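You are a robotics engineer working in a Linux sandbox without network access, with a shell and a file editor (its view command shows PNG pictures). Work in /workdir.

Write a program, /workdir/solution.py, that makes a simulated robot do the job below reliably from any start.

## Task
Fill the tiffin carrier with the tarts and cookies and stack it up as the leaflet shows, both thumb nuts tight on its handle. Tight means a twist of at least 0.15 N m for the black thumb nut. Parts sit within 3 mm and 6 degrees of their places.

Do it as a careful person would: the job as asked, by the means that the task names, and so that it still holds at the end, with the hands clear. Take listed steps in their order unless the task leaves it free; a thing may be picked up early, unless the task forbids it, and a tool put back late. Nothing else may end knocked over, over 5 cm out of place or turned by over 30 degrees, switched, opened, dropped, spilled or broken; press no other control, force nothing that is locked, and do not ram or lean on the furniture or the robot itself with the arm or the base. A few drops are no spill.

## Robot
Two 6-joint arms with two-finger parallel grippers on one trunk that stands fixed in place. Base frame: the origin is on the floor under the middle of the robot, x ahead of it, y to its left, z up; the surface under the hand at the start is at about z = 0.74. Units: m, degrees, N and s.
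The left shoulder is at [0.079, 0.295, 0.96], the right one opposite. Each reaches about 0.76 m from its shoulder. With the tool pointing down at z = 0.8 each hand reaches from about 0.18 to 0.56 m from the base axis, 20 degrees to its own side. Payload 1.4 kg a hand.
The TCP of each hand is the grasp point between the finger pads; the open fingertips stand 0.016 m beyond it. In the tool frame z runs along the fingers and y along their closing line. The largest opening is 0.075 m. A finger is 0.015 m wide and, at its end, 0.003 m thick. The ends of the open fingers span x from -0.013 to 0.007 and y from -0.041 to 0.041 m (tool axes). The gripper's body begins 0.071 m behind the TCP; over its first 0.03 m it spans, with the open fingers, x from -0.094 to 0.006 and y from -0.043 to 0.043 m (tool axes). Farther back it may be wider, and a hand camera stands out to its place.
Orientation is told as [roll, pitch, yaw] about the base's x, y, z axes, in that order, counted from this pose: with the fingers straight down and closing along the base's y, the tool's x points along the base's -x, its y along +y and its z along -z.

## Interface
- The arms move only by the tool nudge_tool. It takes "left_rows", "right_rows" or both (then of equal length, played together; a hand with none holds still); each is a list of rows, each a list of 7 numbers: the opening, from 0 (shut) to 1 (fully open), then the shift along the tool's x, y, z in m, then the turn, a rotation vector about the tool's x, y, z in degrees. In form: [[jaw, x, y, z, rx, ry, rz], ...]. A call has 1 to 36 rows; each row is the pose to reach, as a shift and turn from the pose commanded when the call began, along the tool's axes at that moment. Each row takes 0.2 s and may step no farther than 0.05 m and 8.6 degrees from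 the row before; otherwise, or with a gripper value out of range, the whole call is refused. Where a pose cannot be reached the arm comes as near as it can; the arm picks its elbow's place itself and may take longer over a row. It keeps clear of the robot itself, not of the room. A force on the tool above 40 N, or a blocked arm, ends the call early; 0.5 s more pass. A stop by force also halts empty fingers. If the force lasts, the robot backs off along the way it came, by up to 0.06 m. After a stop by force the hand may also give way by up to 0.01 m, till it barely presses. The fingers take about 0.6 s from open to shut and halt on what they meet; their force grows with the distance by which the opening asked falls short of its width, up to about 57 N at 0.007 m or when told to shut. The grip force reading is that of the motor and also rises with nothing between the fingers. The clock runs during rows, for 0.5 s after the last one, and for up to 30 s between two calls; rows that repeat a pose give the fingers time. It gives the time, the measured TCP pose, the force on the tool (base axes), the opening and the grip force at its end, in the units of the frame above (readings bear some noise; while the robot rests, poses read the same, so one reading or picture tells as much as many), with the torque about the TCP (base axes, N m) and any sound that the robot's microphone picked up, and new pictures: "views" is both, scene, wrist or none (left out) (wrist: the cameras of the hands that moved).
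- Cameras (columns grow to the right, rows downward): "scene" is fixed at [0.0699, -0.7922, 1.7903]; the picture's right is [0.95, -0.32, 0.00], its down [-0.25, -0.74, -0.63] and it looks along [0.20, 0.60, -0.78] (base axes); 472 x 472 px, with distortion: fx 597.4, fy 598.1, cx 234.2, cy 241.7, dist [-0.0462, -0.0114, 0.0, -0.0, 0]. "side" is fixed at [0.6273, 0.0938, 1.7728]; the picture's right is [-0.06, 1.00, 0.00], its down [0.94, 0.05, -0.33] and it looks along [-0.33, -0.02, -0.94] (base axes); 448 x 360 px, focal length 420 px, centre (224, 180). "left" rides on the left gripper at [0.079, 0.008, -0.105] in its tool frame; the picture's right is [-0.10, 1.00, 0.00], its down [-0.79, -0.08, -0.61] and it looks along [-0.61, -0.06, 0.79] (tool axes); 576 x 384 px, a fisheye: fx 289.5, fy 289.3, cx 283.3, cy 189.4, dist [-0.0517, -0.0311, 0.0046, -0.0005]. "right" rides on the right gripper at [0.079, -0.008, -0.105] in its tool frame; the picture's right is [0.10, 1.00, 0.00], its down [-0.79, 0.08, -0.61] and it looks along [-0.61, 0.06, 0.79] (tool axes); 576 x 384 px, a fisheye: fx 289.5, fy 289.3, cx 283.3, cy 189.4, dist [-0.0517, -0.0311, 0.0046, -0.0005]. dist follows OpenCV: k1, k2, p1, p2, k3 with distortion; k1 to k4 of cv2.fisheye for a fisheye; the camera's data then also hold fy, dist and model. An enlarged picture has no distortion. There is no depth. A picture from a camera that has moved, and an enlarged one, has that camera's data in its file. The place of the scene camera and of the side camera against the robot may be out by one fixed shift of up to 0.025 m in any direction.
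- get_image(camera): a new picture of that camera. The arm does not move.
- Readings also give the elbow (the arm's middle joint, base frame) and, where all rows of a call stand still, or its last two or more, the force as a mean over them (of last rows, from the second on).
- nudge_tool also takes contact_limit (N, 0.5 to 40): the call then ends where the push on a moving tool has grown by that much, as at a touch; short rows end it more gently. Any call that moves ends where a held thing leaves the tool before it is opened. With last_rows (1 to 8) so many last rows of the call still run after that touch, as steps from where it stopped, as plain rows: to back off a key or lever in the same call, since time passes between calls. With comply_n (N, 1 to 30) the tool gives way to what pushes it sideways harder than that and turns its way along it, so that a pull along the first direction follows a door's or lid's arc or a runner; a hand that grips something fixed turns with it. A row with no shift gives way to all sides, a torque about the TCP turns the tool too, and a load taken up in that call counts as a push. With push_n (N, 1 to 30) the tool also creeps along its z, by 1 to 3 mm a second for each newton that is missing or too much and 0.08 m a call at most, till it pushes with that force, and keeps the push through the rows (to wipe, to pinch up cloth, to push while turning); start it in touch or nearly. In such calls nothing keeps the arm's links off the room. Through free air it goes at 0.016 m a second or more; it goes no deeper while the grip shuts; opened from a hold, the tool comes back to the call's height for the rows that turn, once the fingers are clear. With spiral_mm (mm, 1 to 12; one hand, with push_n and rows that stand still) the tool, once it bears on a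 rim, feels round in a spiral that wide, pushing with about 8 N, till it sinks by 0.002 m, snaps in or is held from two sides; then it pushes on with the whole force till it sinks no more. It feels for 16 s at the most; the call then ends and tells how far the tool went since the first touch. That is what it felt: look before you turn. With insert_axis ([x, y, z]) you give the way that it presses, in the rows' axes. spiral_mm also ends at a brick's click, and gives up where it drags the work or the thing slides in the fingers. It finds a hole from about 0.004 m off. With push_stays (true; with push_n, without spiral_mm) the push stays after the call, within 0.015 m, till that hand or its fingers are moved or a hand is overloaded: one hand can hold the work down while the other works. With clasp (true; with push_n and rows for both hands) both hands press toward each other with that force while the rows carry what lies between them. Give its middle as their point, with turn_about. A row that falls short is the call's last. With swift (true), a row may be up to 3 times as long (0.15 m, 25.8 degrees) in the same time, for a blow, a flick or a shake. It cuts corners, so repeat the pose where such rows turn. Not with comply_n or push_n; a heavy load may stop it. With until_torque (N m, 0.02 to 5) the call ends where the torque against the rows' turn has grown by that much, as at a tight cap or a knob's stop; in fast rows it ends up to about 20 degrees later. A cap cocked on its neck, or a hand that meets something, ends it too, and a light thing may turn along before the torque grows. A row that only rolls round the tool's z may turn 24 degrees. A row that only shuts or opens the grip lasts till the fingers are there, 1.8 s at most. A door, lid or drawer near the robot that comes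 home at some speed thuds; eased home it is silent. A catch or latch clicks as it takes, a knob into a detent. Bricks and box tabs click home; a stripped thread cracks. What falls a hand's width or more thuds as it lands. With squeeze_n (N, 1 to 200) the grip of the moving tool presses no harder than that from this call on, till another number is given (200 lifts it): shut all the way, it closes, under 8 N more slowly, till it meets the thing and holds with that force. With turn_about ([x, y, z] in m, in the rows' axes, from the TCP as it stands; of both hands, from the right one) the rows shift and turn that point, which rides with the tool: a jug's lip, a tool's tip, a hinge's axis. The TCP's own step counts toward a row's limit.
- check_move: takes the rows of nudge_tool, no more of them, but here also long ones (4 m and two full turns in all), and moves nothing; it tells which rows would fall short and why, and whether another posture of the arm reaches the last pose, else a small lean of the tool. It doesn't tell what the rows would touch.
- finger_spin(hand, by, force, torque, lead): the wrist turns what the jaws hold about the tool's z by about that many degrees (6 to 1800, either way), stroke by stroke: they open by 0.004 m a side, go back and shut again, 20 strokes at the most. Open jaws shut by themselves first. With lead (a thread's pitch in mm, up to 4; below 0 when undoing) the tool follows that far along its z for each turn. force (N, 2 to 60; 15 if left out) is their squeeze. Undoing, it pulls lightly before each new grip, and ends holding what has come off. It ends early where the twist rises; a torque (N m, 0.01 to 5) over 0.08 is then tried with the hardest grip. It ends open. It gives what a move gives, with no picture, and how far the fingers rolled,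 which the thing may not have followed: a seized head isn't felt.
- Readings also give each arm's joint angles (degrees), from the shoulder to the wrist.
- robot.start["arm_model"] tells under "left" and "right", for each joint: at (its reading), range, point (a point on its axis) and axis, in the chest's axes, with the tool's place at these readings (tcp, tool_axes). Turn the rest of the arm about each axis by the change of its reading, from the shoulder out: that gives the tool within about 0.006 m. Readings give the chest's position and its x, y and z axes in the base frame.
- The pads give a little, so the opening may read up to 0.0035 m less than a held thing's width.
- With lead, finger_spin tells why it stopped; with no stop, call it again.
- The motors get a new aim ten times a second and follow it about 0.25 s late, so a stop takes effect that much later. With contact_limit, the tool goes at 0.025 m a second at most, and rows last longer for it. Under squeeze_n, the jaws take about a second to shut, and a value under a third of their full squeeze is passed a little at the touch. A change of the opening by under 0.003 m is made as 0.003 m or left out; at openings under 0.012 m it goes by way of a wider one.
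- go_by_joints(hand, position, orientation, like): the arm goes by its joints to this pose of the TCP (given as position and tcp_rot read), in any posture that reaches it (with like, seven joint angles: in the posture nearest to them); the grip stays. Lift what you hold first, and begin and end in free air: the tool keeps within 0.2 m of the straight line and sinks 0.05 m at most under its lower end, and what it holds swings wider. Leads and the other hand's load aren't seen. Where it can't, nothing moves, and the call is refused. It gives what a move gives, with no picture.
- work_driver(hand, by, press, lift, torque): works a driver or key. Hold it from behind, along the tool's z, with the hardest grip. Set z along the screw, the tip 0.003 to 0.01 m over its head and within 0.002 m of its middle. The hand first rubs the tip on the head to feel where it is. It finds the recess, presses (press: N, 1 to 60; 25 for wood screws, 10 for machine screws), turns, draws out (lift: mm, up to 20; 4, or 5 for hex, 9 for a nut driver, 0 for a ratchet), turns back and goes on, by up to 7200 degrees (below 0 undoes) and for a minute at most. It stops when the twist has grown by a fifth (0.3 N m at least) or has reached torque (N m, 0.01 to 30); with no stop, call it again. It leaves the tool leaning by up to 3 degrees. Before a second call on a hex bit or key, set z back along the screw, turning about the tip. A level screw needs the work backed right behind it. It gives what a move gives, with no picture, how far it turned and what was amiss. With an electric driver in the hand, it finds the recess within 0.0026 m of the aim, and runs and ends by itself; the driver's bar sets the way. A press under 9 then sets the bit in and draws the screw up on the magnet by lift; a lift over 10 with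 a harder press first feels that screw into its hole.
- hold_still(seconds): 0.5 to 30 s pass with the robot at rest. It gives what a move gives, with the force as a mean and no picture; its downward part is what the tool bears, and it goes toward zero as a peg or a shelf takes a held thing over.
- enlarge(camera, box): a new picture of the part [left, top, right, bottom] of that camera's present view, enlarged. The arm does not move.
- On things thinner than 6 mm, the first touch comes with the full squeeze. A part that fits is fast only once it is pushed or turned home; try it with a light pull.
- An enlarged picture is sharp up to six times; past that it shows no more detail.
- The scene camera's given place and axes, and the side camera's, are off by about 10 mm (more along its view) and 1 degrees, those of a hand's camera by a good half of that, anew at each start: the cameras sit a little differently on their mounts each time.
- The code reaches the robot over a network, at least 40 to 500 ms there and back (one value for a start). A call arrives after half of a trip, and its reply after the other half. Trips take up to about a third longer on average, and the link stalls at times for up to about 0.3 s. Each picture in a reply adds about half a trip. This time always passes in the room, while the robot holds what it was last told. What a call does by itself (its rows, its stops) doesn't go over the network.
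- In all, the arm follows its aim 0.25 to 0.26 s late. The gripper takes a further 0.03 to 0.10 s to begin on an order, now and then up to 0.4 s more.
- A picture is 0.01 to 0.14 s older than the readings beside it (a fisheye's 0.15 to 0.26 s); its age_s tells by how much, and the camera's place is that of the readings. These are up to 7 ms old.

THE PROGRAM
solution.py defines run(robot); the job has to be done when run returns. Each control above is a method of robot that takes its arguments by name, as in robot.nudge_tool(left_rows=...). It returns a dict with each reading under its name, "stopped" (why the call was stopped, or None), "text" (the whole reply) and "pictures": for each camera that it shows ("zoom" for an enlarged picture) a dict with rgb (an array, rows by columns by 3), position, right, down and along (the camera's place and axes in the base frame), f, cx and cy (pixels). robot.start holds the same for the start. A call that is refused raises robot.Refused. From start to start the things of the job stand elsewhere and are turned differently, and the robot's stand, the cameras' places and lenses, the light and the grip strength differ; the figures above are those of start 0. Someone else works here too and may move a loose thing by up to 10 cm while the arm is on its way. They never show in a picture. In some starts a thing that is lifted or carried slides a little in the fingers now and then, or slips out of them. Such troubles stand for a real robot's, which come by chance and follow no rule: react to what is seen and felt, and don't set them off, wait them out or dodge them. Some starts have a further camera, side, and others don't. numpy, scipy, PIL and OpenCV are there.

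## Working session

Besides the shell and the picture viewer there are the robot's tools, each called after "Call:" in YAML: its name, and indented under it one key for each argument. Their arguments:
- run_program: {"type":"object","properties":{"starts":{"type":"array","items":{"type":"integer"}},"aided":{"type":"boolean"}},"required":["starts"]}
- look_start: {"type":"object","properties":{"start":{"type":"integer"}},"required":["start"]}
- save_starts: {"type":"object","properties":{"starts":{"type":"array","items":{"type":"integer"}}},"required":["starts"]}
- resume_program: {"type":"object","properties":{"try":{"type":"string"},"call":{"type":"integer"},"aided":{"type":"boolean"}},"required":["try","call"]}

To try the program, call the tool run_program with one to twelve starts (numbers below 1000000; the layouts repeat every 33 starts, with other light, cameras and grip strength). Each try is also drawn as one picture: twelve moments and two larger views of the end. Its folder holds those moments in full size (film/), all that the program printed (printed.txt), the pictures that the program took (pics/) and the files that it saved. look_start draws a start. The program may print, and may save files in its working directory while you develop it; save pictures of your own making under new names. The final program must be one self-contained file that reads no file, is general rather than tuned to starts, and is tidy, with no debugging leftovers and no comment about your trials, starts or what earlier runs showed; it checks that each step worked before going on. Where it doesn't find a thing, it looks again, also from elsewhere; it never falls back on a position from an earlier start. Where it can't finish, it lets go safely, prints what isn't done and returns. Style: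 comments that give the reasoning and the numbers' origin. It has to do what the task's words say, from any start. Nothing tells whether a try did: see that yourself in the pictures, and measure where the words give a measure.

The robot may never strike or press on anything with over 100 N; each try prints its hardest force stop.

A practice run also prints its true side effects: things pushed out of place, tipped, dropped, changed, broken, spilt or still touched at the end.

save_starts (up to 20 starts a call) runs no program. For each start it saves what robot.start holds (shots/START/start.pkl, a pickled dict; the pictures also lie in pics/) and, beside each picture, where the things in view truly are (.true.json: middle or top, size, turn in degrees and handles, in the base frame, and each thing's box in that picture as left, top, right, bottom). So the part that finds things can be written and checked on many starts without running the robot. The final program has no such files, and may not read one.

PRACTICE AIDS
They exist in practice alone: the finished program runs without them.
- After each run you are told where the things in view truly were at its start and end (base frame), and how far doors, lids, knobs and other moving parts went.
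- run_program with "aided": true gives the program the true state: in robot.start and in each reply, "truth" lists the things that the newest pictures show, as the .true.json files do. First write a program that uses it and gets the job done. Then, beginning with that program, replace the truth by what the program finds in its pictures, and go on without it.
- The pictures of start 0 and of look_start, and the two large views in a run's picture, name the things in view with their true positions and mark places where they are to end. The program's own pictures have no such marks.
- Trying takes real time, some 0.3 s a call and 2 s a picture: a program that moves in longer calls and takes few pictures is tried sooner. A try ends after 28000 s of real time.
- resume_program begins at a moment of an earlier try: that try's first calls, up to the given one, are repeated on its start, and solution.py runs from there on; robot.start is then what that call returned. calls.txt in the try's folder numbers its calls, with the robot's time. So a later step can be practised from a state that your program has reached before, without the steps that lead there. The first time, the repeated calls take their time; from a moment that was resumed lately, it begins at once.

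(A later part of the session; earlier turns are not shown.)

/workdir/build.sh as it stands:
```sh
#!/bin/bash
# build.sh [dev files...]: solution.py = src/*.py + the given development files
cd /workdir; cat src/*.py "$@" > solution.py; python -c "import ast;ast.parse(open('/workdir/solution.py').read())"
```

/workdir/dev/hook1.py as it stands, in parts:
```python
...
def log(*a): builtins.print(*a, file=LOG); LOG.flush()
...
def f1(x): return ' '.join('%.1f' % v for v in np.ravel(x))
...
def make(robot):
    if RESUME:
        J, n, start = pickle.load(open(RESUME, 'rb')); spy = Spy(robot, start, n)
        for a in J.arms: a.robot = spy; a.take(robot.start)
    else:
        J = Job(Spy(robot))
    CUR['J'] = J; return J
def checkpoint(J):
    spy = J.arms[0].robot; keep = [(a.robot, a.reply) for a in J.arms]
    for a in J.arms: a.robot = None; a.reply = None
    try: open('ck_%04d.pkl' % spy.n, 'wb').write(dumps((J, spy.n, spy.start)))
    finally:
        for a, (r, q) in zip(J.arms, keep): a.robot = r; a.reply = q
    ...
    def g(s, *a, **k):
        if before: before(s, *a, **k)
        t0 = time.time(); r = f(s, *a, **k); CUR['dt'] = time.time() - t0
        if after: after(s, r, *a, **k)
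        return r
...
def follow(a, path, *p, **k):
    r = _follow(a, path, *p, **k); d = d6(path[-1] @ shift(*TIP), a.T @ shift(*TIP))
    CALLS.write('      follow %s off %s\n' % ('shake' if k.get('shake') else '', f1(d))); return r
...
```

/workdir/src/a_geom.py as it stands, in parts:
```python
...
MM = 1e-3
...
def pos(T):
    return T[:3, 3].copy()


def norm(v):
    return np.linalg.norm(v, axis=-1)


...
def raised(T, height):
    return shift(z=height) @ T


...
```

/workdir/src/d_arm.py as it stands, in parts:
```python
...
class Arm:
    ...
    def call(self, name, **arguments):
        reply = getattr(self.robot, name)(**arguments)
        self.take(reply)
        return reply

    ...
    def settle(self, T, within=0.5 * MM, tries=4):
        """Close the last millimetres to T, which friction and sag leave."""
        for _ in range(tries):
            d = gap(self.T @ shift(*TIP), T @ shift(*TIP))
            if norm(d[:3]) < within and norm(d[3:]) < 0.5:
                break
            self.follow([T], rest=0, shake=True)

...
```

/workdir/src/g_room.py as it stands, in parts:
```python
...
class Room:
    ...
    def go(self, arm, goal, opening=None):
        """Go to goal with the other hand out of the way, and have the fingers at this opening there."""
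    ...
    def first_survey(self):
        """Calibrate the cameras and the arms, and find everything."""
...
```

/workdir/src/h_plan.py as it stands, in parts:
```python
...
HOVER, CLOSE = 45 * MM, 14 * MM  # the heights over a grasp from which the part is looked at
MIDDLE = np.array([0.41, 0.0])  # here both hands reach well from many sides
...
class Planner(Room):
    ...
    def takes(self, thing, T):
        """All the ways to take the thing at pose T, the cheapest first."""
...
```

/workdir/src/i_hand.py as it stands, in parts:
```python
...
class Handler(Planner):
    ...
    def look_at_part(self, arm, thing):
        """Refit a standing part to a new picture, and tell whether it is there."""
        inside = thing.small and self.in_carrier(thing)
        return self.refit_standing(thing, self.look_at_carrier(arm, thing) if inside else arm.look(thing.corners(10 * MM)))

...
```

```bash
cd /workdir && cat > dev/x21.py <<'EOF'
def run(robot):
    J = make(robot); J.first_survey(); checkpoint(J)
    def st(arm): return '%.1f/%.1f%s' % (arm.width * 1000, arm.reply[arm.side + '_grip_force'], '!' if arm.reply['stopped'] else '')
    def rows(arm, ws, jig=0.0, **k):
        arm.call('nudge_tool', **{arm.side + '_rows': [[w / 75, 0, 0, 0, 0, 0, jig * (i % 2)] for i, w in enumerate(ws)]}, **k); arm.opening = ws[-1] * MM; return st(arm)
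    variants = {
        'A': lambda a: [rows(a, [26.4] * 4)],
        'B': lambda a: [rows(a, [32.6] * 3), rows(a, [29.5] * 3), rows(a, [26.4] * 3)],
        'H': lambda a: [rows(a, [31] * 3), rows(a, [26.4] * 4)],
        'C': lambda a: [rows(a, [35.7] * 2 + [32.6] * 4 + [29.5] * 4 + [26.4] * 4)],
        'E': lambda a: [rows(a, [30.5] * 3), rows(a, [27.4] * 4)],
        'D': lambda a: [rows(a, list(np.linspace(38, 26.4, 20)) + [26.4] * 2)],
    }
    order = list('BHCEDA')
    ps = [t for t in J.loose if t.kind == 'pastry' and t.doubt < .1]
    ps.sort(key=lambda t: norm(pos(t.T)[:2] - MIDDLE))
    for t in ps:
        if not order: break
        try:
            t.examined = True
            ms = J.takes(t, t.T)
            if not ms or ms[0].cost > 6: continue
            m = ms[0]; arm, g = m.arm, m.grasp; t.T = m.start
            J.go(arm, raised(t.T @ g.T, HOVER), g.opening)
            if not J.look_at_part(arm, t): continue
            arm.follow([raised(t.T @ g.T, CLOSE)], pace=.01, shake=True, rest=0)
            if not J.look_at_part(arm, t): continue
            P = t.T @ g.T; arm.follow([P], pace=.01, shake=True, rest=0); arm.settle(P, within=1.4 * MM)
            v = order.pop(0); log('VAR', v, t.name, f1(pos(t.T) * 1000), arm.side)
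            for k in range(14):
                t0 = arm.reply['t']; out = variants[v](arm); dt = arm.reply['t'] - t0
                last = arm.opening * 1000
                if k % 2: out.append('again ' + rows(arm, [last] * 3))
                if k % 7 == 6:
                    arm.follow([raised(P, .02)], pace=.01); out.append('up ' + st(arm)); arm.follow([P], pace=.005, shake=True); out.append('down ' + st(arm))
                log('RES', v, '%.1fs' % dt, ' '.join(out))
                rows(arm, [41.4] * 2)
            arm.follow([raised(arm.T, .045)])
        except (Failed, robot.Refused) as e:
            log('ERR', e)
def print(*a, **k): log(*a)
EOF
./build.sh dev/hook0.py dev/hook1.py dev/x21.py
```

```text
(no output)
```

Call:
run_program:
  starts: [1,3,9,13,15,16,18,21,25,29]

```text
start 1: the program ran to its end; ended at 743 s after 364 calls; force stops 0; side effects: tiffin pineapple0 broken; tiffin chocolate3 broken; picture: runs/040_start1/film.png
truly, at the start (base frame, m): tiffin carrier base middle [0.414, 0.1, 0.803], turned -95.0 degrees; green tiffin tier middle [0.261, 0.447, 0.755], turned 89.0 degrees; baked pineapple tart middle [0.625, -0.089, 0.751], turned 69.0 degrees; baked pineapple tart middle [0.548, 0.031, 0.751], turned 16.0 degrees; baked pineapple tart middle [0.539, -0.036, 0.751], turned -165.0 degrees; baked pineapple tart middle [0.454, -0.167, 0.759], turned 131.0 degrees; yellow tiffin tier middle [0.304, 0.275, 0.755], turned 6.0 degrees; chocolate tart middle [0.199, -0.117, 0.751], turned 159.0 degrees; chocolate tart middle [0.348, -0.245, 0.751], turned -47.0 degrees; chocolate tart middle [0.347, -0.036, 0.759], turned -97.0 degrees; chocolate tart middle [0.557, -0.178, 0.751], turned 80.0 degrees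; pink tiffin tier middle [0.498, 0.415, 0.755], turned -2.0 degrees; cashew cookie middle [0.341, -0.159, 0.759], turned -115.0 degrees; cashew cookie middle [0.445, -0.017, 0.759], turned 178.0 degrees; cashew cookie middle [0.23, -0.247, 0.751], turned -28.0 degrees; cashew cookie middle [0.275, -0.132, 0.759], turned -56.0 degrees
truly, at the end (base frame, m): tiffin carrier base middle [0.414, 0.1, 0.803], turned -95.0 degrees; green tiffin tier middle [0.261, 0.447, 0.755], turned 89.0 degrees; baked pineapple tart middle [0.625, -0.089, 0.751], turned 69.0 degrees; baked pineapple tart middle [0.551, 0.034, 0.751], turned 18.0 degrees; baked pineapple tart middle [0.541, -0.035, 0.751], turned -164.0 degrees; baked pineapple tart middle [0.454, -0.167, 0.759], turned 131.0 degrees; yellow tiffin tier middle [0.304, 0.275, 0.755], turned 6.0 degrees; chocolate tart middle [0.201, -0.116, 0.751], turned 159.0 degrees; chocolate tart middle [0.348, -0.245, 0.751], turned -47.0 degrees; chocolate tart middle [0.347, -0.036, 0.759], turned -97.0 degrees; chocolate tart middle [0.557, -0.178, 0.751], turned 82.0 degrees; pink tiffin tier middle [0.498, 0.415, 0.755], turned -2.0 degrees; cashew cookie middle [0.341, -0.158, 0.759], turned -115.0 degrees; cashew cookie middle [0.445, -0.017, 0.759], turned 178.0 degrees; cashew cookie middle [0.23, -0.247, 0.751], turned -28.0 degrees; cashew cookie middle [0.275, -0.132, 0.759], turned -56.0 degrees

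start 3: the program ran to its end; ended at 706 s after 373 calls; force stops 0; side effects: tiffin chocolate0 broken; tiffin chocolate3 broken; tiffin cashew2 broken; picture: runs/040_start3/film.png
truly, at the start (base frame, m): tiffin carrier base middle [0.586, -0.012, 0.803], turned -92.0 degrees; green tiffin tier middle [0.441, 0.324, 0.755], turned 137.0 degrees; baked pineapple tart middle [0.626, -0.179, 0.759], turned -56.0 degrees; baked pineapple tart middle [0.732, -0.275, 0.751], turned -134.0 degrees; baked pineapple tart middle [0.545, -0.158, 0.759], turned 61.0 degrees; baked pineapple tart middle [0.492, -0.209, 0.759], turned 17.0 degrees; yellow tiffin tier middle [0.445, 0.15, 0.755], turned 0.0 degrees; chocolate tart middle [0.375, -0.022, 0.751], turned 178.0 degrees; chocolate tart middle [0.387, -0.076, 0.751], turned 69.0 degrees; chocolate tart middle [0.359, -0.148, 0.751], turned 90.0 degrees; chocolate tart middle [0.368, -0.268, 0.751], turned 71.0 degrees; pink tiffin tier middle [0.73, 0.326, 0.755], turned -19.0 degrees; cashew cookie middle [0.415, -0.184, 0.759], turned 93.0 degrees; cashew cookie middle [0.467, -0.3, 0.759], turned -94.0 degrees; cashew cookie middle [0.691, -0.192, 0.751], turned -67.0 degrees; cashew cookie middle [0.56, -0.229, 0.759], turned -90.0 degrees
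truly, at the end (base frame, m): tiffin carrier base middle [0.586, -0.012, 0.803], turned -92.0 degrees; green tiffin tier middle [0.441, 0.324, 0.755], turned 137.0 degrees; baked pineapple tart middle [0.626, -0.179, 0.759], turned -56.0 degrees; baked pineapple tart middle [0.732, -0.275, 0.751], turned -134.0 degrees; baked pineapple tart middle [0.545, -0.158, 0.759], turned 61.0 degrees; baked pineapple tart middle [0.492, -0.209, 0.759], turned 17.0 degrees; yellow tiffin tier middle [0.445, 0.15, 0.755], turned 0.0 degrees; chocolate tart middle [0.376, -0.024, 0.751], turned 179.0 degrees; chocolate tart middle [0.388, -0.076, 0.751], turned 68.0 degrees; chocolate tart middle [0.358, -0.145, 0.751], turned 91.0 degrees; chocolate tart middle [0.367, -0.269, 0.751], turned 73.0 degrees; pink tiffin tier middle [0.73, 0.326, 0.755], turned -19.0 degrees; cashew cookie middle [0.415, -0.184, 0.759], turned 93.0 degrees; cashew cookie middle [0.466, -0.3, 0.759], turned -93.0 degrees; cashew cookie middle [0.693, -0.192, 0.751], turned -74.0 degrees; cashew cookie middle [0.56, -0.229, 0.759], turned -90.0 degrees

start 9: the program ran to its end; ended at 765 s after 375 calls; force stops 0; side effects: tiffin pineapple0 broken; tiffin chocolate1 broken; tiffin cashew0 broken; picture: runs/040_start9/film.png
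truly, at the start (base frame, m): tiffin carrier base middle [0.484, 0.088, 0.803], turned -92.0 degrees; green tiffin tier middle [0.286, 0.452, 0.755], turned -94.0 degrees; baked pineapple tart middle [0.272, 0.103, 0.751], turned 95.0 degrees; baked pineapple tart middle [0.306, -0.098, 0.759], turned 165.0 degrees; baked pineapple tart middle [0.262, -0.021, 0.751], turned 73.0 degrees; baked pineapple tart middle [0.679, -0.085, 0.751], turned -130.0 degrees; yellow tiffin tier middle [0.356, 0.251, 0.755], turned -5.0 degrees; chocolate tart middle [0.444, -0.068, 0.759], turned -83.0 degrees; chocolate tart middle [0.373, -0.145, 0.759], turned 175.0 degrees; chocolate tart middle [0.319, -0.017, 0.759], turned 85.0 degrees; chocolate tart middle [0.263, -0.169, 0.751], turned 26.0 degrees; pink tiffin tier middle [0.489, 0.401, 0.755], turned -180.0 degrees; cashew cookie middle [0.242, -0.098, 0.751], turned -51.0 degrees; cashew cookie middle [0.603, -0.13, 0.751], turned -169.0 degrees; cashew cookie middle [0.323, -0.262, 0.751], turned 37.0 degrees; cashew cookie middle [0.615, -0.063, 0.751], turned 124.0 degrees
truly, at the end (base frame, m): tiffin carrier base middle [0.484, 0.088, 0.803], turned -92.0 degrees; green tiffin tier middle [0.286, 0.452, 0.755], turned -94.0 degrees; baked pineapple tart middle [0.271, 0.103, 0.751], turned 95.0 degrees; baked pineapple tart middle [0.306, -0.098, 0.759], turned 165.0 degrees; baked pineapple tart middle [0.262, -0.019, 0.751], turned 73.0 degrees; baked pineapple tart middle [0.679, -0.085, 0.751], turned -130.0 degrees; yellow tiffin tier middle [0.356, 0.251, 0.755], turned -5.0 degrees; chocolate tart middle [0.444, -0.068, 0.759], turned -83.0 degrees; chocolate tart middle [0.373, -0.145, 0.759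], turned 175.0 degrees; chocolate tart middle [0.319, -0.017, 0.759], turned 85.0 degrees; chocolate tart middle [0.263, -0.172, 0.751], turned 29.0 degrees; pink tiffin tier middle [0.489, 0.401, 0.755], turned -180.0 degrees; cashew cookie middle [0.241, -0.098, 0.751], turned -51.0 degrees; cashew cookie middle [0.603, -0.13, 0.751], turned -169.0 degrees; cashew cookie middle [0.323, -0.262, 0.751], turned 37.0 degrees; cashew cookie middle [0.619, -0.06, 0.751], turned 120.0 degrees

start 13: the program ran to its end; ended at 769 s after 369 calls; force stops 0; side effects: tiffin pineapple3 broken; tiffin chocolate2 broken; tiffin chocolate3 broken; tiffin cashew3 broken; picture: runs/040_start13/film.png
truly, at the start (base frame, m): tiffin carrier base middle [0.505, 0.099, 0.803], turned -78.0 degrees; green tiffin tier middle [0.325, 0.398, 0.755], turned -94.0 degrees; baked pineapple tart middle [0.343, -0.261, 0.751], turned -52.0 degrees; baked pineapple tart middle [0.324, -0.048, 0.759], turned 45.0 degrees; baked pineapple tart middle [0.484, -0.107, 0.759], turned 141.0 degrees; baked pineapple tart middle [0.377, 0.043, 0.751], turned -74.0 degrees; yellow tiffin tier middle [0.337, 0.236, 0.755], turned -3.0 degrees; chocolate tart middle [0.593, -0.069, 0.751], turned 65.0 degrees; chocolate tart middle [0.334, -0.165, 0.759], turned 99.0 degrees; chocolate tart middle [0.617, -0.003, 0.751], turned -48.0 degrees; chocolate tart middle [0.614, 0.094, 0.751], turned -170.0 degrees; pink tiffin tier middle [0.509, 0.425, 0.755], turned -6.0 degrees; cashew cookie middle [0.251, -0.081, 0.751], turned 133.0 degrees; cashew cookie middle [0.458, -0.043, 0.759], turned -81.0 degrees; cashew cookie middle [0.267, -0.206, 0.751], turned -83.0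 degrees; cashew cookie middle [0.601, -0.126, 0.751], turned 2.0 degrees
truly, at the end (base frame, m): tiffin carrier base middle [0.505, 0.099, 0.803], turned -78.0 degrees; green tiffin tier middle [0.325, 0.398, 0.755], turned -94.0 degrees; baked pineapple tart middle [0.343, -0.261, 0.751], turned -52.0 degrees; baked pineapple tart middle [0.324, -0.048, 0.759], turned 45.0 degrees; baked pineapple tart middle [0.484, -0.107, 0.759], turned 141.0 degrees; baked pineapple tart middle [0.379, 0.044, 0.751], turned -74.0 degrees; yellow tiffin tier middle [0.337, 0.236, 0.755], turned -3.0 degrees; chocolate tart middle [0.593, -0.07, 0.751], turned 64.0 degrees; chocolate tart middle [0.334, -0.165, 0.759], turned 99.0 degrees; chocolate tart middle [0.617, -0.004, 0.751], turned -48.0 degrees; chocolate tart middle [0.614, 0.094, 0.751], turned -171.0 degrees; pink tiffin tier middle [0.509, 0.425, 0.755], turned -6.0 degrees; cashew cookie middle [0.252, -0.081, 0.751], turned 132.0 degrees; cashew cookie middle [0.458, -0.043, 0.759], turned -81.0 degrees; cashew cookie middle [0.267, -0.206, 0.751], turned -83.0 degrees; cashew cookie middle [0.602, -0.126, 0.751], turned 0.0 degrees

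start 15: the program ran to its end; ended at 694 s after 368 calls; force stops 0; side effects: tiffin pineapple0 broken; tiffin chocolate2 broken; tiffin cashew3 broken; picture: runs/040_start15/film.png
truly, at the start (base frame, m): tiffin carrier base middle [0.503, 0.059, 0.803], turned -92.0 degrees; green tiffin tier middle [0.321, 0.389, 0.755], turned -112.0 degrees; baked pineapple tart middle [0.608, -0.004, 0.751], turned 67.0 degrees; baked pineapple tart middle [0.346, -0.333, 0.751], turned 142.0 degrees; baked pineapple tart middle [0.52, -0.222, 0.759], turned -43.0 degrees; baked pineapple tart middle [0.633, -0.16, 0.751], turned -148.0 degrees; yellow tiffin tier middle [0.346, 0.209, 0.755], turned 1.0 degrees; chocolate tart middle [0.627, -0.246, 0.751], turned 128.0 degrees; chocolate tart middle [0.263, -0.176, 0.751], turned -159.0 degrees; chocolate tart middle [0.622, -0.084, 0.751], turned 137.0 degrees; chocolate tart middle [0.259, 0.018, 0.751], turned -96.0 degrees; pink tiffin tier middle [0.498, 0.354, 0.755], turned 2.0 degrees; cashew cookie middle [0.31, 0.016, 0.751], turned 21.0 degrees; cashew cookie middle [0.438, -0.219, 0.759], turned 9.0 degrees; cashew cookie middle [0.385, -0.122, 0.759], turned 118.0 degrees; cashew cookie middle [0.564, -0.094, 0.751], turned -171.0 degrees
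truly, at the end (base frame, m): tiffin carrier base middle [0.503, 0.059, 0.803], turned -92.0 degrees; green tiffin tier middle [0.321, 0.389, 0.755], turned -112.0 degrees; baked pineapple tart middle [0.608, -0.003, 0.751], turned 65.0 degrees; baked pineapple tart middle [0.346, -0.333, 0.751], turned 142.0 degrees; baked pineapple tart middle [0.52, -0.222, 0.759], turned -43.0 degrees; baked pineapple tart middle [0.633, -0.16, 0.751], turned -148.0 degrees; yellow tiffin tier middle [0.346, 0.209, 0.755], turned 1.0 degrees; chocolate tart middle [0.627, -0.246, 0.751], turned 128.0 degrees; chocolate tart middle [0.264, -0.177, 0.751], turned -159.0 degrees; chocolate tart middle [0.624, -0.084, 0.751], turned 138.0 degrees; chocolate tart middle [0.259, 0.018, 0.751], turned -97.0 degrees; pink tiffin tier middle [0.498, 0.354, 0.755], turned 2.0 degrees; cashew cookie middle [0.31, 0.017, 0.751], turned 22.0 degrees; cashew cookie middle [0.438, -0.219, 0.759], turned 9.0 degrees; cashew cookie middle [0.385, -0.122, 0.759], turned 118.0 degrees; cashew cookie middle [0.564, -0.094, 0.751], turned -170.0 degrees

start 16: the program ran to its end; ended at 762 s after 366 calls; force stops 0; side effects: tiffin pineapple2 broken; tiffin chocolate0 broken; tiffin chocolate2 broken; tiffin cashew0 broken; tiffin cashew2 broken; picture: runs/040_start16/film.png
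truly, at the start (base frame, m): tiffin carrier base middle [0.456, 0.142, 0.803], turned 21.0 degrees; green tiffin tier middle [0.318, 0.468, 0.755], turned -82.0 degrees; baked pineapple tart middle [0.273, -0.045, 0.759], turned -50.0 degrees; baked pineapple tart middle [0.22, -0.111, 0.751], turned 121.0 degrees; baked pineapple tart middle [0.477, -0.064, 0.759], turned -80.0 degrees; baked pineapple tart middle [0.219, 0.167, 0.751], turned -28.0 degrees; yellow tiffin tier middle [0.271, 0.303, 0.755], turned -4.0 degrees; chocolate tart middle [0.256, 0.094, 0.751], turned -105.0 degrees; chocolate tart middle [0.23, -0.194, 0.751], turned -63.0 degrees; chocolate tart middle [0.406, -0.048, 0.759], turned -91.0 degrees; chocolate tart middle [0.363, -0.132, 0.759], turned 99.0 degrees; pink tiffin tier middle [0.496, 0.483, 0.755], turned -52.0 degrees; cashew cookie middle [0.46, -0.009, 0.759], turned 101.0 degrees; cashew cookie middle [0.346, -0.195, 0.751], turned 118.0 degrees; cashew cookie middle [0.21, 0.032, 0.751], turned 89.0 degrees; cashew cookie middle [0.342, 0.007, 0.759], turned 167.0 degrees
truly, at the end (base frame, m): tiffin carrier base middle [0.456, 0.142, 0.803], turned 21.0 degrees; green tiffin tier middle [0.318, 0.468, 0.755], turned -82.0 degrees; baked pineapple tart middle [0.273, -0.045, 0.759], turned -50.0 degrees; baked pineapple tart middle [0.22, -0.111, 0.751], turned 121.0 degrees; baked pineapple tart middle [0.477, -0.064, 0.759], turned -80.0 degrees; baked pineapple tart middle [0.219, 0.167, 0.751], turned -28.0 degrees; yellow tiffin tier middle [0.271, 0.303, 0.755], turned -4.0 degrees; chocolate tart middle [0.256, 0.094, 0.751], turned -104.0 degrees; chocolate tart middle [0.23, -0.194, 0.751], turned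 -63.0 degrees; chocolate tart middle [0.406, -0.048, 0.759], turned -90.0 degrees; chocolate tart middle [0.358, -0.034, 0.759], turned 98.0 degrees; pink tiffin tier middle [0.496, 0.483, 0.755], turned -52.0 degrees; cashew cookie middle [0.461, -0.01, 0.759], turned 92.0 degrees; cashew cookie middle [0.347, -0.194, 0.751], turned 118.0 degrees; cashew cookie middle [0.21, 0.031, 0.751], turned 91.0 degrees; cashew cookie middle [0.342, 0.007, 0.759], turned 167.0 degrees

start 18: the program ran to its end; ended at 721 s after 370 calls; force stops 0; side effects: tiffin chocolate0 broken; tiffin cashew0 broken; tiffin cashew2 broken; picture: runs/040_start18/film.png
truly, at the start (base frame, m): tiffin carrier base middle [0.463, -0.007, 0.803], turned -94.0 degrees; green tiffin tier middle [0.341, 0.305, 0.755], turned 102.0 degrees; baked pineapple tart middle [0.59, -0.017, 0.751], turned 34.0 degrees; baked pineapple tart middle [0.41, -0.125, 0.759], turned 107.0 degrees; baked pineapple tart middle [0.311, -0.354, 0.751], turned 33.0 degrees; baked pineapple tart middle [0.62, -0.19, 0.751], turned 110.0 degrees; yellow tiffin tier middle [0.345, 0.15, 0.755], turned 0.0 degrees; chocolate tart middle [0.282, -0.105, 0.751], turned -41.0 degrees; chocolate tart middle [0.372, -0.35, 0.751], turned -112.0 degrees; chocolate tart middle [0.378, -0.197, 0.759], turned -81.0 degrees; chocolate tart middle [0.513, -0.271, 0.759], turned 154.0 degrees; pink tiffin tier middle [0.511, 0.308, 0.755], turned 7.0 degrees; cashew cookie middle [0.257, -0.189, 0.751], turned -120.0 degrees; cashew cookie middle [0.244, -0.362, 0.751], turned -19.0 degrees; cashew cookie middle [0.553, -0.133, 0.751], turned -108.0 degrees; cashew cookie middle [0.457, -0.219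, 0.759], turned -33.0 degrees
truly, at the end (base frame, m): tiffin carrier base middle [0.463, -0.007, 0.803], turned -94.0 degrees; green tiffin tier middle [0.341, 0.305, 0.755], turned 102.0 degrees; baked pineapple tart middle [0.59, -0.018, 0.751], turned 34.0 degrees; baked pineapple tart middle [0.41, -0.125, 0.759], turned 107.0 degrees; baked pineapple tart middle [0.311, -0.354, 0.751], turned 33.0 degrees; baked pineapple tart middle [0.62, -0.19, 0.751], turned 110.0 degrees; yellow tiffin tier middle [0.345, 0.15, 0.755], turned 0.0 degrees; chocolate tart middle [0.282, -0.106, 0.751], turned -41.0 degrees; chocolate tart middle [0.372, -0.35, 0.751], turned -112.0 degrees; chocolate tart middle [0.378, -0.197, 0.759], turned -80.0 degrees; chocolate tart middle [0.513, -0.271, 0.759], turned 154.0 degrees; pink tiffin tier middle [0.511, 0.308, 0.755], turned 7.0 degrees; cashew cookie middle [0.257, -0.19, 0.751], turned -120.0 degrees; cashew cookie middle [0.244, -0.362, 0.751], turned -19.0 degrees; cashew cookie middle [0.553, -0.133, 0.751], turned -108.0 degrees; cashew cookie middle [0.458, -0.218, 0.759], turned -33.0 degrees

start 21: the program ran to its end; ended at 753 s after 364 calls; force stops 0; side effects: tiffin pineapple1 broken; tiffin pineapple3 broken; picture: runs/040_start21/film.png
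truly, at the start (base frame, m): tiffin carrier base middle [0.526, 0.066, 0.803], turned -91.0 degrees; green tiffin tier middle [0.316, 0.345, 0.755], turned -3.0 degrees; baked pineapple tart middle [0.334, -0.333, 0.751], turned -158.0 degrees; baked pineapple tart middle [0.593, -0.11, 0.751], turned 174.0 degrees; baked pineapple tart middle [0.624, 0.071, 0.751], turned -115.0 degrees; baked pineapple tart middle [0.455, 0.204, 0.751], turned -137.0 degrees; yellow tiffin tier middle [0.302, 0.207, 0.755], turned -2.0 degrees; chocolate tart middle [0.265, -0.303, 0.751], turned 15.0 degrees; chocolate tart middle [0.269, -0.068, 0.751], turned 98.0 degrees; chocolate tart middle [0.447, -0.244, 0.759], turned -31.0 degrees; chocolate tart middle [0.521, -0.206, 0.759], turned 137.0 degrees; pink tiffin tier middle [0.528, 0.363, 0.755], turned -2.0 degrees; cashew cookie middle [0.239, 0.081, 0.751], turned 106.0 degrees; cashew cookie middle [0.314, 0.005, 0.751], turned 1.0 degrees; cashew cookie middle [0.318, 0.089, 0.751], turned -134.0 degrees; cashew cookie middle [0.259, -0.161, 0.751], turned -105.0 degrees
truly, at the end (base frame, m): tiffin carrier base middle [0.526, 0.066, 0.803], turned -91.0 degrees; green tiffin tier middle [0.316, 0.345, 0.755], turned -3.0 degrees; baked pineapple tart middle [0.334, -0.333, 0.751], turned -158.0 degrees; baked pineapple tart middle [0.596, -0.109, 0.751], turned 173.0 degrees; baked pineapple tart middle [0.624, 0.071, 0.751], turned -115.0 degrees; baked pineapple tart middle [0.458, 0.204, 0.751], turned -137.0 degrees; yellow tiffin tier middle [0.302, 0.207, 0.755], turned -2.0 degrees; chocolate tart middle [0.265, -0.303, 0.751], turned 15.0 degrees; chocolate tart middle [0.269, -0.068, 0.751],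 turned 99.0 degrees; chocolate tart middle [0.447, -0.244, 0.759], turned -31.0 degrees; chocolate tart middle [0.521, -0.206, 0.759], turned 137.0 degrees; pink tiffin tier middle [0.528, 0.363, 0.755], turned -2.0 degrees; cashew cookie middle [0.239, 0.082, 0.751], turned 107.0 degrees; cashew cookie middle [0.314, 0.004, 0.751], turned 1.0 degrees; cashew cookie middle [0.318, 0.09, 0.751], turned -134.0 degrees; cashew cookie middle [0.259, -0.161, 0.751], turned -105.0 degrees

start 25: the program ran to its end; ended at 727 s after 373 calls; force stops 0; side effects: tiffin pineapple1 broken; tiffin chocolate2 broken; tiffin cashew0 broken; picture: runs/040_start25/film.png
truly, at the start (base frame, m): tiffin carrier base middle [0.438, 0.004, 0.803], turned -98.0 degrees; green tiffin tier middle [0.269, 0.302, 0.755], turned 7.0 degrees; baked pineapple tart middle [0.554, 0.033, 0.751], turned -145.0 degrees; baked pineapple tart middle [0.227, -0.011, 0.751], turned 167.0 degrees; baked pineapple tart middle [0.287, -0.383, 0.751], turned 28.0 degrees; baked pineapple tart middle [0.468, -0.177, 0.759], turned 158.0 degrees; yellow tiffin tier middle [0.269, 0.156, 0.755], turned 8.0 degrees; chocolate tart middle [0.53, -0.138, 0.751], turned 61.0 degrees; chocolate tart middle [0.253, -0.18, 0.759], turned 139.0 degrees; chocolate tart middle [0.537, -0.061, 0.751], turned 92.0 degrees; chocolate tart middle [0.368, -0.358, 0.751], turned -124.0 degrees; pink tiffin tier middle [0.632, 0.299, 0.755], turned 95.0 degrees; cashew cookie middle [0.532, -0.19, 0.751], turned 89.0 degrees; cashew cookie middle [0.344, -0.278, 0.759], turned 23.0 degrees; cashew cookie middle [0.516, -0.248, 0.751], turned -69.0 degrees; cashew cookie middle [0.211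, -0.272, 0.751], turned 13.0 degrees
truly, at the end (base frame, m): tiffin carrier base middle [0.438, 0.004, 0.803], turned -98.0 degrees; green tiffin tier middle [0.269, 0.302, 0.755], turned 7.0 degrees; baked pineapple tart middle [0.552, 0.035, 0.751], turned -145.0 degrees; baked pineapple tart middle [0.227, -0.011, 0.751], turned 169.0 degrees; baked pineapple tart middle [0.287, -0.383, 0.751], turned 28.0 degrees; baked pineapple tart middle [0.468, -0.177, 0.759], turned 158.0 degrees; yellow tiffin tier middle [0.269, 0.156, 0.755], turned 8.0 degrees; chocolate tart middle [0.532, -0.137, 0.751], turned 61.0 degrees; chocolate tart middle [0.253, -0.181, 0.759], turned 140.0 degrees; chocolate tart middle [0.536, -0.061, 0.751], turned 96.0 degrees; chocolate tart middle [0.368, -0.358, 0.751], turned -124.0 degrees; pink tiffin tier middle [0.632, 0.299, 0.755], turned 95.0 degrees; cashew cookie middle [0.532, -0.19, 0.751], turned 89.0 degrees; cashew cookie middle [0.344, -0.278, 0.759], turned 23.0 degrees; cashew cookie middle [0.516, -0.248, 0.751], turned -69.0 degrees; cashew cookie middle [0.211, -0.272, 0.751], turned 13.0 degrees

start 29: the program ran to its end; ended at 723 s after 368 calls; force stops 0; side effects: tiffin pineapple0 broken; tiffin pineapple1 broken; picture: runs/040_start29/film.png
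truly, at the start (base frame, m): tiffin carrier base middle [0.443, 0.006, 0.803], turned 9.0 degrees; green tiffin tier middle [0.26, 0.335, 0.755], turned -131.0 degrees; baked pineapple tart middle [0.278, -0.048, 0.751], turned -53.0 degrees; baked pineapple tart middle [0.589, -0.173, 0.751], turned -79.0 degrees; baked pineapple tart middle [0.303, -0.409, 0.751], turned 168.0 degrees; baked pineapple tart middle [0.194, -0.092, 0.751], turned -151.0 degrees; yellow tiffin tier middle [0.28, 0.169, 0.755], turned 0.0 degrees; chocolate tart middle [0.409, -0.194, 0.759], turned 90.0 degrees; chocolate tart middle [0.35, -0.118, 0.759], turned 81.0 degrees; chocolate tart middle [0.213, -0.177, 0.751], turned 151.0 degrees; chocolate tart middle [0.472, -0.13, 0.759], turned -161.0 degrees; pink tiffin tier middle [0.445, 0.299, 0.755], turned -1.0 degrees; cashew cookie middle [0.358, -0.256, 0.759], turned -107.0 degrees; cashew cookie middle [0.538, -0.23, 0.751], turned 48.0 degrees; cashew cookie middle [0.451, -0.256, 0.759], turned 3.0 degrees; cashew cookie middle [0.359, -0.361, 0.751], turned 119.0 degrees
truly, at the end (base frame, m): tiffin carrier base middle [0.443, 0.006, 0.803], turned 9.0 degrees; green tiffin tier middle [0.26, 0.335, 0.755], turned -131.0 degrees; baked pineapple tart middle [0.279, -0.049, 0.751], turned -59.0 degrees; baked pineapple tart middle [0.589, -0.172, 0.751], turned -77.0 degrees; baked pineapple tart middle [0.302, -0.407, 0.751], turned 169.0 degrees; baked pineapple tart middle [0.194, -0.092, 0.751], turned -151.0 degrees; yellow tiffin tier middle [0.28, 0.169, 0.755], turned 0.0 degrees; chocolate tart middle [0.409, -0.194, 0.759], turned 90.0 degrees; chocolate tart middle [0.35, -0.117, 0.759], turned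 81.0 degrees; chocolate tart middle [0.212, -0.175, 0.751], turned 150.0 degrees; chocolate tart middle [0.472, -0.13, 0.759], turned -161.0 degrees; pink tiffin tier middle [0.445, 0.299, 0.755], turned -1.0 degrees; cashew cookie middle [0.358, -0.256, 0.759], turned -107.0 degrees; cashew cookie middle [0.54, -0.229, 0.751], turned 48.0 degrees; cashew cookie middle [0.451, -0.256, 0.759], turned 3.0 degrees; cashew cookie middle [0.373, -0.416, 0.751], turned 119.0 degrees
```

```bash
cd /workdir; python - <<'EOF'
import glob,re,collections
D=collections.defaultdict(list)
for f in sorted(glob.glob('runs/040_*/log.txt')):
    cur=None
    for l in open(f):
        if l.startswith('VAR'): cur=[f.split('/')[1][9:], l.split()[2][:4], []]; D[l.split()[1]].append(cur)
        elif l.startswith('RES'): cur[2].append(l.split()[3:])
for v,rows in D.items():
    n={'B':3,'H':2,'E':2}.get(v,1)
    print('==',v)
    for s,name,rs in rows:
        print('%3s %s'%(s,name),' '.join(r[n-1].replace('26.6','').replace('26.2','~') for r in rs))
EOF
```

```text
== B
  1 pine 25.6/1.9! 25.9/2.7 26.3/2.2! 25.6/2.2 25.6/2.3! 25.6/2.4! 25.9/1.8! 25.9/2.5! 25.6/2.9 26.3/1.2! 25.9/2.4! 25.6/2.5 25.9/2.2 25.9/2.3!
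 13 pine 26.4/1.9! 25.9/2.1! ~/2.5! 25.7/3.1! ~/2.5! 26.4/1.7! 25.9/2.3! 26.4/2.1! 25.9/2.7! ~/1.4! 26.9/0.1 26.9/0.2 26.9/0.0 26.9/0.0
 15 cash 25.4/2.7 26.0/1.6! 25.7/2.4 26.4/1.8! 25.7/2.8 26.0/2.2! 26.4/1.6! 25.7/2.4! 25.4/2.6! 25.7/2.5! 24.2/4.6! 25.7/2.7 26.0/1.6! 25.7/3.0!
 16 choc 25.7/3.0! 26.4/0.7! 26.4/0.0 26.4/0.0 26.4/0.1 26.4/0.1 26.4/0.0 26.4/0.1 26.4/0.0 26.4/0.1 26.4/0.1 26.4/0.1 26.4/0.1 26.4/0.0
 18 choc 25.4/2.4 25.9/0.0 25.9/0.4 ~/0.5 ~/0.1 ~/0.2 ~/0.3 ~/0.1 ~/0.1 ~/0.0 ~/0.1 ~/0.0 ~/0.1 ~/0.0
 21 cash 26.4/1.4! /1.3 ~/2.0! 25.9/2.4! 25.7/2.3! 24.0/4.1! ~/1.7! 25.7/2.6! 24.0/4.1! 26.4/1.5! 25.9/1.6! 25.2/2.7! 25.9/2.5! 25.2/2.3!
 25 choc 25.6/2.7 26.1/0.1 ~/0.5 ~/1.0 26.3/0.2 26.3/0.5 26.3/0.3 26.3/0.0 26.3/0.2 26.3/0.0 26.3/0.0 26.3/0.1 26.3/0.0 26.3/0.1
 29 choc 25.6/3.2! 26.0/2.1! 26.4/1.5! 25.6/2.3! 26.0/1.6! 25.6/2.3 26.0/2.5! 25.6/2.6 26.0/1.5! 26.4/1.9! 25.6/2.4! 25.2/2.8! 26.0/2.1! 26.0/1.7!
  3 choc 26.3/1.9! 25.8/2.2! 24.1/4.0! 26.3/1.6! 25.8/2.3! 25.5/2.5! 25.8/2.3! 24.1/3.8! 23.8/4.3! 25.5/2.2! 23.8/4.5! 23.8/4.5! /1.8 23.8/4.4!
  9 choc 24.6/3.8 25.1/2.9! 26.7/0.1 26.7/0.1 26.7/0.1 26.7/0.1 26.7/0.1 26.7/0.0 26.7/0.1 26.7/0.1 26.7/0.0 26.7/0.0 26.7/0.0 26.7/0.2
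== H
  1 pine 26.3/1.7! /2.1 25.9/2.6! 26.3/1.8! /1.7 25.6/3.2! 25.2/2.8! 26.3/2.1! /1.6 25.6/2.5! 25.9/1.8! 25.9/1.8! 26.3/2.0! /1.5!
 13 cash 26.4/2.0! /1.9 24.7/3.7! 25.2/3.1! 26.4/1.9! /1.9 25.2/3.2! /2.1 24.7/3.3! 25.2/3.4! 26.4/1.9! /1.7 25.2/2.8! 26.4/1.9!
 15 choc 25.4/2.9! 26.7/1.8 25.7/2.6! 26.0/2.4! 26.4/1.6! 26.7/1.2 26.0/2.2! 26.4/2.1! 26.7/1.4 25.4/2.6! 26.7/2.3 25.4/3.0! 25.1/3.3! 26.4/2.0!
 16 cash 26.7/1.9 25.7/3.1! 25.7/2.3! 26.4/0.0! 26.4/0.0 26.4/0.1 26.4/0.1 26.4/0.0 26.4/0.0 26.4/0.0 26.4/0.0 26.4/0.1 26.4/0.1 26.4/0.0
 18 pine /1.5! 25.9/1.7! 25.4/2.9! 25.2/3.4! 26.4/2.2! 25.2/2.9! 25.4/2.8! 25.2/2.8! /1.9 25.2/2.7! 25.9/2.0! 25.2/2.8! 26.4/1.5! 25.9/2.3!
 21 cash /1.5 25.0/3.3! 26.4/2.3! /1.7 25.0/3.2! 26.4/2.0! /1.7 25.0/3.1! 26.4/1.4! /1.5 25.0/3.1! 26.4/2.7! /1.8 25.0/2.8!
 25 pine /1.8 25.5/2.6! 25.4/2.5! 25.4/2.3! 25.2/2.6! 26.5/2.0! 25.3/2.9! /1.6 25.2/3.2! 26.5/1.8! 25.2/2.2! 26.5/1.8! 25.2/2.9! 26.5/1.7!
 29 pine 26.4/1.7! 26.8/1.1 26.0/1.9! 26.4/2.0! 26.4/2.0 25.2/3.1! 26.4/2.2! 26.8/1.2 25.6/2.4! 26.4/0.1! 26.4/0.0 26.4/0.0 26.4/0.1 26.4/0.0
  3 choc /2.0! 26.9/1.1 25.2/2.3! 26.3/1.4! /0.9 24.9/3.5! 25.2/1.9! /1.9! 26.9/1.4 25.2/1.9! /1.2 24.9/3.1! 26.3/1.8! /1.1
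  9 pine 25.4/3.3! 25.4/3.3! 25.9/2.7! 25.4/3.1! 25.1/3.2! 24.8/3.6! 25.1/3.3! 25.1/3.3! 25.1/3.0 26.5/1.8! 25.1/2.8! 25.1/2.9 25.1/3.3! 25.4/3.3
== C
  1 cash 25.2/3.1 25.6/2.2 25.2/2.9 25.9/2.2! 25.6/3.3! 25.9/2.3! 25.6/2.9! 25.9/2.0! 25.6/3.1 25.9/2.3! 25.6/2.8 25.9/2.4! 25.6/2.6! 25.9/2.6!
 13 choc 25.9/2.1! 26.4/1.8! 25.9/2.4! 25.9/2.1! 26.4/1.8! 25.9/2.0! 25.2/2.7! 25.7/2.2! ~/1.8! 26.4/1.5! 25.9/1.8! 25.4/2.8! 25.9/1.7! 25.2/3.3!
 15 cash 26.4/0.0 26.4/0.1 26.4/0.1 26.4/0.1 26.4/0.0 26.4/0.0 26.4/0.1 26.4/0.0 26.4/0.0 26.4/0.1 26.4/0.0 26.4/0.0 26.4/0.1 26.4/0.1
 16 pine 26.4/0.0 26.4/0.2 26.4/0.1 26.4/0.1 26.4/0.1 26.4/0.1 26.4/0.1 26.4/0.0 26.4/0.0 26.4/0.1 26.4/0.2 26.4/0.0 26.4/0.1 26.4/0.0
 18 cash 25.7/2.5 26.9/0.0 26.9/0.0 26.9/0.1 26.9/0.0 26.9/0.1 26.9/0.1 26.9/0.0 26.9/0.1 26.9/0.1 26.9/0.1 26.9/0.1 26.9/0.1 26.9/0.1
 21 choc 26.4/1.8! 25.9/2.4! 26.4/2.2! 25.9/2.2! 26.4/1.4! 25.9/2.2! 26.4/1.8! 25.9/2.9! 26.4/2.2! 25.9/2.5! 26.4/2.4! 25.9/2.5! 26.4/2.1! 25.9/3.1!
 25 pine 25.6/2.9 26.7/0.0 26.7/0.0 26.7/0.1 26.7/0.0 26.7/0.1 26.7/0.1 26.7/0.2 26.7/0.0 26.7/0.1 26.7/0.0 26.7/0.0 26.7/0.0 26.7/0.1
 29 pine 25.6/2.3! 25.2/2.9 25.6/2.1 25.2/3.2 26.4/0.1! 26.4/0.0 26.4/0.0 26.4/0.1 26.4/0.1 26.4/0.1 26.4/0.0 26.4/0.1 26.4/0.1 26.4/0.1
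  3 choc 26.0/2.5! /2.3! 25.8/2.4! 26.3/2.1! /1.6 26.0/2.4! /2.2! 25.8/2.6! 26.3/2.1! /1.5 26.3/2.1! /1.8! 26.0/2.2! 26.3/1.7!
  9 pine 24.8/3.7 26.5/2.0 25.9/2.4 24.0/5.2 26.7/0.1 26.7/0.1 26.7/0.1 26.7/0.1 26.7/0.0 26.7/0.0 26.7/0.1 26.7/0.1 26.7/0.0 26.7/0.0
== E
  1 pine 27.4/1.6! 27.4/1.3! 27.7/1.2 26.3/1.6! 27.4/1.0! 27.7/1.0 26.3/2.2! 27.4/0.8! 25.9/2.7! 26.3/3.0! 27.7/0.8 26.3/2.0! 23.8/5.4! 27.0/0.0
 13 choc 27.6/1.5! 27.1/0.5! 27.1/0.1 27.1/0.1 27.1/0.1 27.1/0.1 27.1/0.1 27.1/0.1 27.1/0.1 27.1/0.1 27.1/0.0 27.1/0.1 27.1/0.1 27.1/0.0
 15 pine 27.6/0.0! 27.6/0.0 27.6/0.1 27.6/0.1 27.6/0.1 27.6/0.0 27.6/0.0 27.6/0.0 27.6/0.1 27.6/0.0 27.6/0.1 27.6/0.0 27.6/0.1 27.6/0.0
 16 choc 27.3/1.2 27.6/0.5 27.9/0.0 27.9/0.1 27.9/0.1 27.9/0.1 27.9/0.0 27.9/0.0 27.9/0.2 27.9/0.0 27.9/0.1 27.9/0.0 27.9/0.0 27.9/0.0
 18 choc 26.4/1.9! 26.4/1.4! 26.4/1.4! 25.9/2.9! ~/2.1! 27.4/1.2! 26.4/1.9! ~/2.2 27.4/1.1! /1.5! 25.9/1.9! 27.1/1.9! 27.4/1.3! ~/2.5!
 21 cash 26.4/2.0! 27.6/1.2 25.9/2.6! 26.4/1.5! 27.6/0.9 25.9/2.5! 27.1/1.4! 27.4/1.5! 27.6/1.5 25.9/2.0! 27.1/1.5! 27.4/0.4! 27.6/0.9 25.9/2.6!
 25 choc 26.3/2.1 27.5/1.3 26.1/2.1 27.3/1.4 27.5/0.3! ~/1.7 27.4/1.3 25.9/1.8! 27.1/0.9! 27.3/0.8 27.5/1.3! 26.1/1.6 27.3/1.4 25.9/2.4!
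 29 choc 26.4/1.9! 27.2/1.2! 27.6/1.1 26.4/2.2! 25.6/2.5! 26.0/2.5! 27.2/1.4! 27.2/1.2! 27.6/0.4 26.0/2.7! 26.4/1.5! 27.6/0.8 26.0/2.4! 27.2/1.8!
  3 choc 27.4/1.6! 19.6/11.0! 27.7/0.0 27.7/0.1 27.7/0.1 27.7/0.1 27.7/0.0 27.7/0.1 27.7/0.0 27.7/0.0 27.7/0.1 27.7/0.0 27.7/0.0 27.7/0.0
  9 cash 27.3/1.2! 27.3/0.9! 27.3/0.2! 27.3/0.0 27.3/0.0 27.3/0.1 27.3/0.0 27.3/0.1 27.3/0.1 27.3/0.1 27.3/0.1 27.3/0.1 27.3/0.1 27.3/0.0
== D
  1 choc 25.6/2.8 25.2/2.8! 27.0/1.4 25.6/2.5 25.9/2.9 25.6/2.7 27.4/0.1 26.3/0.2 26.3/0.4 26.3/0.6 26.3/0.2 /0.0 /1.0 /1.0
 13 choc 26.9/1.4 25.4/3.2 27.1/0.0 28.3/0.0 ~/0.1 ~/0.1 ~/0.1 28.3/0.0 28.3/0.0 ~/0.0 ~/0.0 ~/0.0 ~/0.2 ~/0.0
 15 choc 26.4/2.0 25.4/3.1 26.7/2.3 25.4/2.5 25.4/3.0 26.0/2.5 25.4/3.0 25.4/2.5 26.0/0.0 26.0/0.0 26.0/0.0 26.0/0.0 26.0/0.1 26.0/0.0
 16 cash 26.4/2.2 27.3/0.0 26.4/0.5 26.4/0.2 26.4/0.1 26.4/0.2 26.4/0.1 26.4/0.0 26.4/0.0 26.4/0.1 26.4/0.1 26.4/0.1 26.4/0.0 26.4/0.0
 18 cash 25.2/1.3 26.4/1.2! 25.0/2.2! ~/1.0! 26.4/1.1! 26.4/1.2! /0.2 25.9/1.3 ~/1.3 26.4/0.9! 26.4/0.9! /1.0 25.9/1.8 ~/0.9
 21 pine 27.4/0.0 26.4/0.2 25.4/0.5 25.7/0.5 25.7/0.7 25.9/0.7 25.9/0.5 25.9/0.2 ~/0.6 ~/0.1 26.4/0.6 26.4/0.9 26.4/0.0 25.7/0.6
 25 cash 26.3/1.7 18.7/12.1 26.0/0.0 26.0/0.0 26.0/0.1 26.0/0.0 26.0/0.1 26.0/0.0 26.0/0.0 26.0/0.0 26.0/0.1 26.0/0.0 26.0/0.1 28.1/0.0
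 29 cash 26.4/1.6 26.4/0.9 26.4/0.8 25.6/1.4 26.0/0.4 26.0/0.6 26.4/0.5! 26.4/0.7 26.4/0.5 25.6/1.2 26.0/1.5 26.0/0.9 26.4/0.6! 26.4/0.8
  3 cash 27.4/0.2 26.3/0.6 25.5/0.7 /0.1 25.8/1.1 25.8/0.5 25.8/0.2 25.8/0.1 26.0/0.1 26.0/0.5 26.3/0.0 26.3/0.8 26.3/0.5 26.3/0.5
  9 cash 27.3/0.1 26.5/0.2 26.5/0.1 26.5/0.2 25.7/0.3 25.7/0.2 25.9/0.5 25.9/0.1 25.9/0.0 25.9/1.1 25.9/0.1 25.9/0.1 25.9/0.0 25.9/0.7
== A
  1 choc 24.8/3.2! 26.3/2.3! /1.8 25.9/2.8! 26.3/2.9! /1.6 25.6/1.9! 25.6/3.1! 25.2/3.9! 26.3/2.4! /2.0 25.9/1.9! 25.6/1.9! 25.9/2.6!
 13 cash 26.4/2.2! /2.0 25.0/3.7! 26.4/2.1! /2.6 26.4/1.0! 26.4/0.0 26.4/0.0 26.4/0.1 26.4/0.0 26.4/0.1 26.4/0.2 26.4/0.1 26.4/0.0
 15 choc 26.4/1.4! 26.7/2.0 25.4/3.0! 25.4/2.6! 26.7/1.6 25.7/3.1! 25.7/1.8! 25.4/2.8! 25.4/2.9! 26.7/1.8 25.4/2.4! 24.8/3.2! 26.4/2.6! 26.7/2.6
 16 cash 26.7/1.6 25.7/2.3! 26.0/2.7! 26.4/2.0! 26.7/1.6 25.7/3.0! 26.0/2.9! 25.7/2.3! 25.7/2.6! 25.7/2.8! 25.7/2.9! 26.0/2.7! 26.4/2.6! 26.0/2.6!
 18 cash 25.7/2.0! 25.7/1.9! 25.9/2.8! 25.2/2.9! 26.4/1.8! 25.9/2.2! 25.4/2.8! 25.9/2.8! 26.4/0.1! 26.4/0.1 26.4/0.0 26.4/0.1 26.4/0.2 26.4/0.0
 21 pine ~/1.9! /2.0 24.0/5.3! 26.4/2.0! /2.0 25.2/2.7! /2.0 27.1/1.5! /0.0 /0.0 /0.1 /0.0 /0.0 /0.1
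 25 choc 26.4/2.0! 25.7/2.2! 25.9/2.8! 25.5/2.8! 25.9/2.4! 26.3/2.1! /2.5 25.5/2.8! 25.6/2.9! 25.6/2.6! 25.4/2.8! 25.5/2.7! 25.6/1.9! 25.6/2.3!
 29 pine 26.8/1.9 26.0/2.6! 26.4/2.0! 26.4/1.5 25.2/2.5! 26.8/2.0 25.6/2.5! 25.2/2.8! 26.4/2.0! 26.8/2.3 25.6/2.4! 25.6/2.9! 25.2/3.2! 26.4/2.4!
  3 cash /1.8 26.9/0.6! /1.7 24.9/3.6! 26.3/2.6! /1.5! 26.3/1.7! 26.3/0.0 26.3/0.0 26.3/0.1 26.3/0.0 26.3/0.1 26.3/0.0 26.3/0.0
  9 choc 25.4/3.1! 24.8/3.8 25.7/2.3! 25.7/2.7! 25.1/2.5! 26.5/2.3! 25.1/2.8! 25.1/3.7 ~/2.2! 25.1/2.9! 25.4/2.1! 25.4/2.0! 25.1/2.2! ~/1.4!
```

```bash
cd /workdir && cat > dev/x22.py <<'EOF'
def run(robot):
    J = make(robot); J.first_survey(); checkpoint(J)
    def st(arm): return '%.1f/%.1f%s' % (arm.width * 1000, arm.reply[arm.side + '_grip_force'], '!' if arm.reply['stopped'] else '')
    def rows(arm, ws, jig=0.0, **k):
        t0 = arm.reply['t']
        arm.call('nudge_tool', **{arm.side + '_rows': [[w / 75, jig * .001 * ((len(ws) - i + 1) % 2 or len(ws) == 1), 0, 0, 0, 0, jig * ((len(ws) - i + 1) % 2 or len(ws) == 1)] for i, w in enumerate(ws)]}, **k); arm.opening = ws[-1] * MM
        return st(arm) + '@%.1f' % (arm.reply['t'] - t0)
    a = J.arms[1]
    for k in range(40):
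        log('EMPTY', rows(a, [41.4] * 2), 'A1', rows(a, [26.4]), rows(a, [41.4] * 2), 'J1', rows(a, [26.4], jig=(-1) ** k * .6), 'small', rows(a, [23.2], jig=(-1) ** (k + 1) * .6), rows(a, [21.2]), rows(a, [20.2]))
    variants = {
        'S1': lambda a, k: [rows(a, [0] * 3, squeeze_n=1)],
        'S2': lambda a, k: [rows(a, [0] * 3, squeeze_n=2)],
        'P1': lambda a, k: [rows(a, [26.4] * 3, squeeze_n=1.5)],
        'J': lambda a, k: [rows(a, [26.4] * 4, jig=.6, squeeze_n=200)],
        'J1': lambda a, k: [rows(a, [26.4], jig=.6 * (-1) ** k, squeeze_n=200)],
    }
    order = list(variants) * 2
    ps = [t for t in J.loose if t.kind == 'pastry' and t.doubt < .1]
    ps.sort(key=lambda t: norm(pos(t.T)[:2] - MIDDLE))
    for t in ps:
        if not order: break
        try:
            t.examined = True
            ms = J.takes(t, t.T)
            if not ms or ms[0].cost > 9: continue
            m = ms[0]; arm, g = m.arm, m.grasp; t.T = m.start
            J.go(arm, raised(t.T @ g.T, HOVER), g.opening)
            if not J.look_at_part(arm, t): continue
            arm.follow([raised(t.T @ g.T, CLOSE)], pace=.01, shake=True, rest=0)
            if not J.look_at_part(arm, t): continue
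            P = t.T @ g.T; arm.follow([P], pace=.01, shake=True, rest=0); arm.settle(P, within=1.4 * MM)
            v = order.pop(0); log('VAR', v, t.name, f1(pos(t.T) * 1000), arm.side)
            for k in range(24):
                out = variants[v](arm, k)
                if k % 8 == 7:
                    arm.follow([raised(P, .02)], pace=.01); out.append('up ' + st(arm)); arm.follow([P], pace=.005, shake=True); out.append('down ' + st(arm))
                log('RES', v, ' '.join(out))
                rows(arm, [41.4] * 2)
            arm.follow([raised(arm.T, .045)])
        except (Failed, robot.Refused) as e:
            log('ERR', e)
def print(*a, **k): log(*a)
EOF
./build.sh dev/hook0.py dev/hook1.py dev/x22.py
```

```text
(no output)
```

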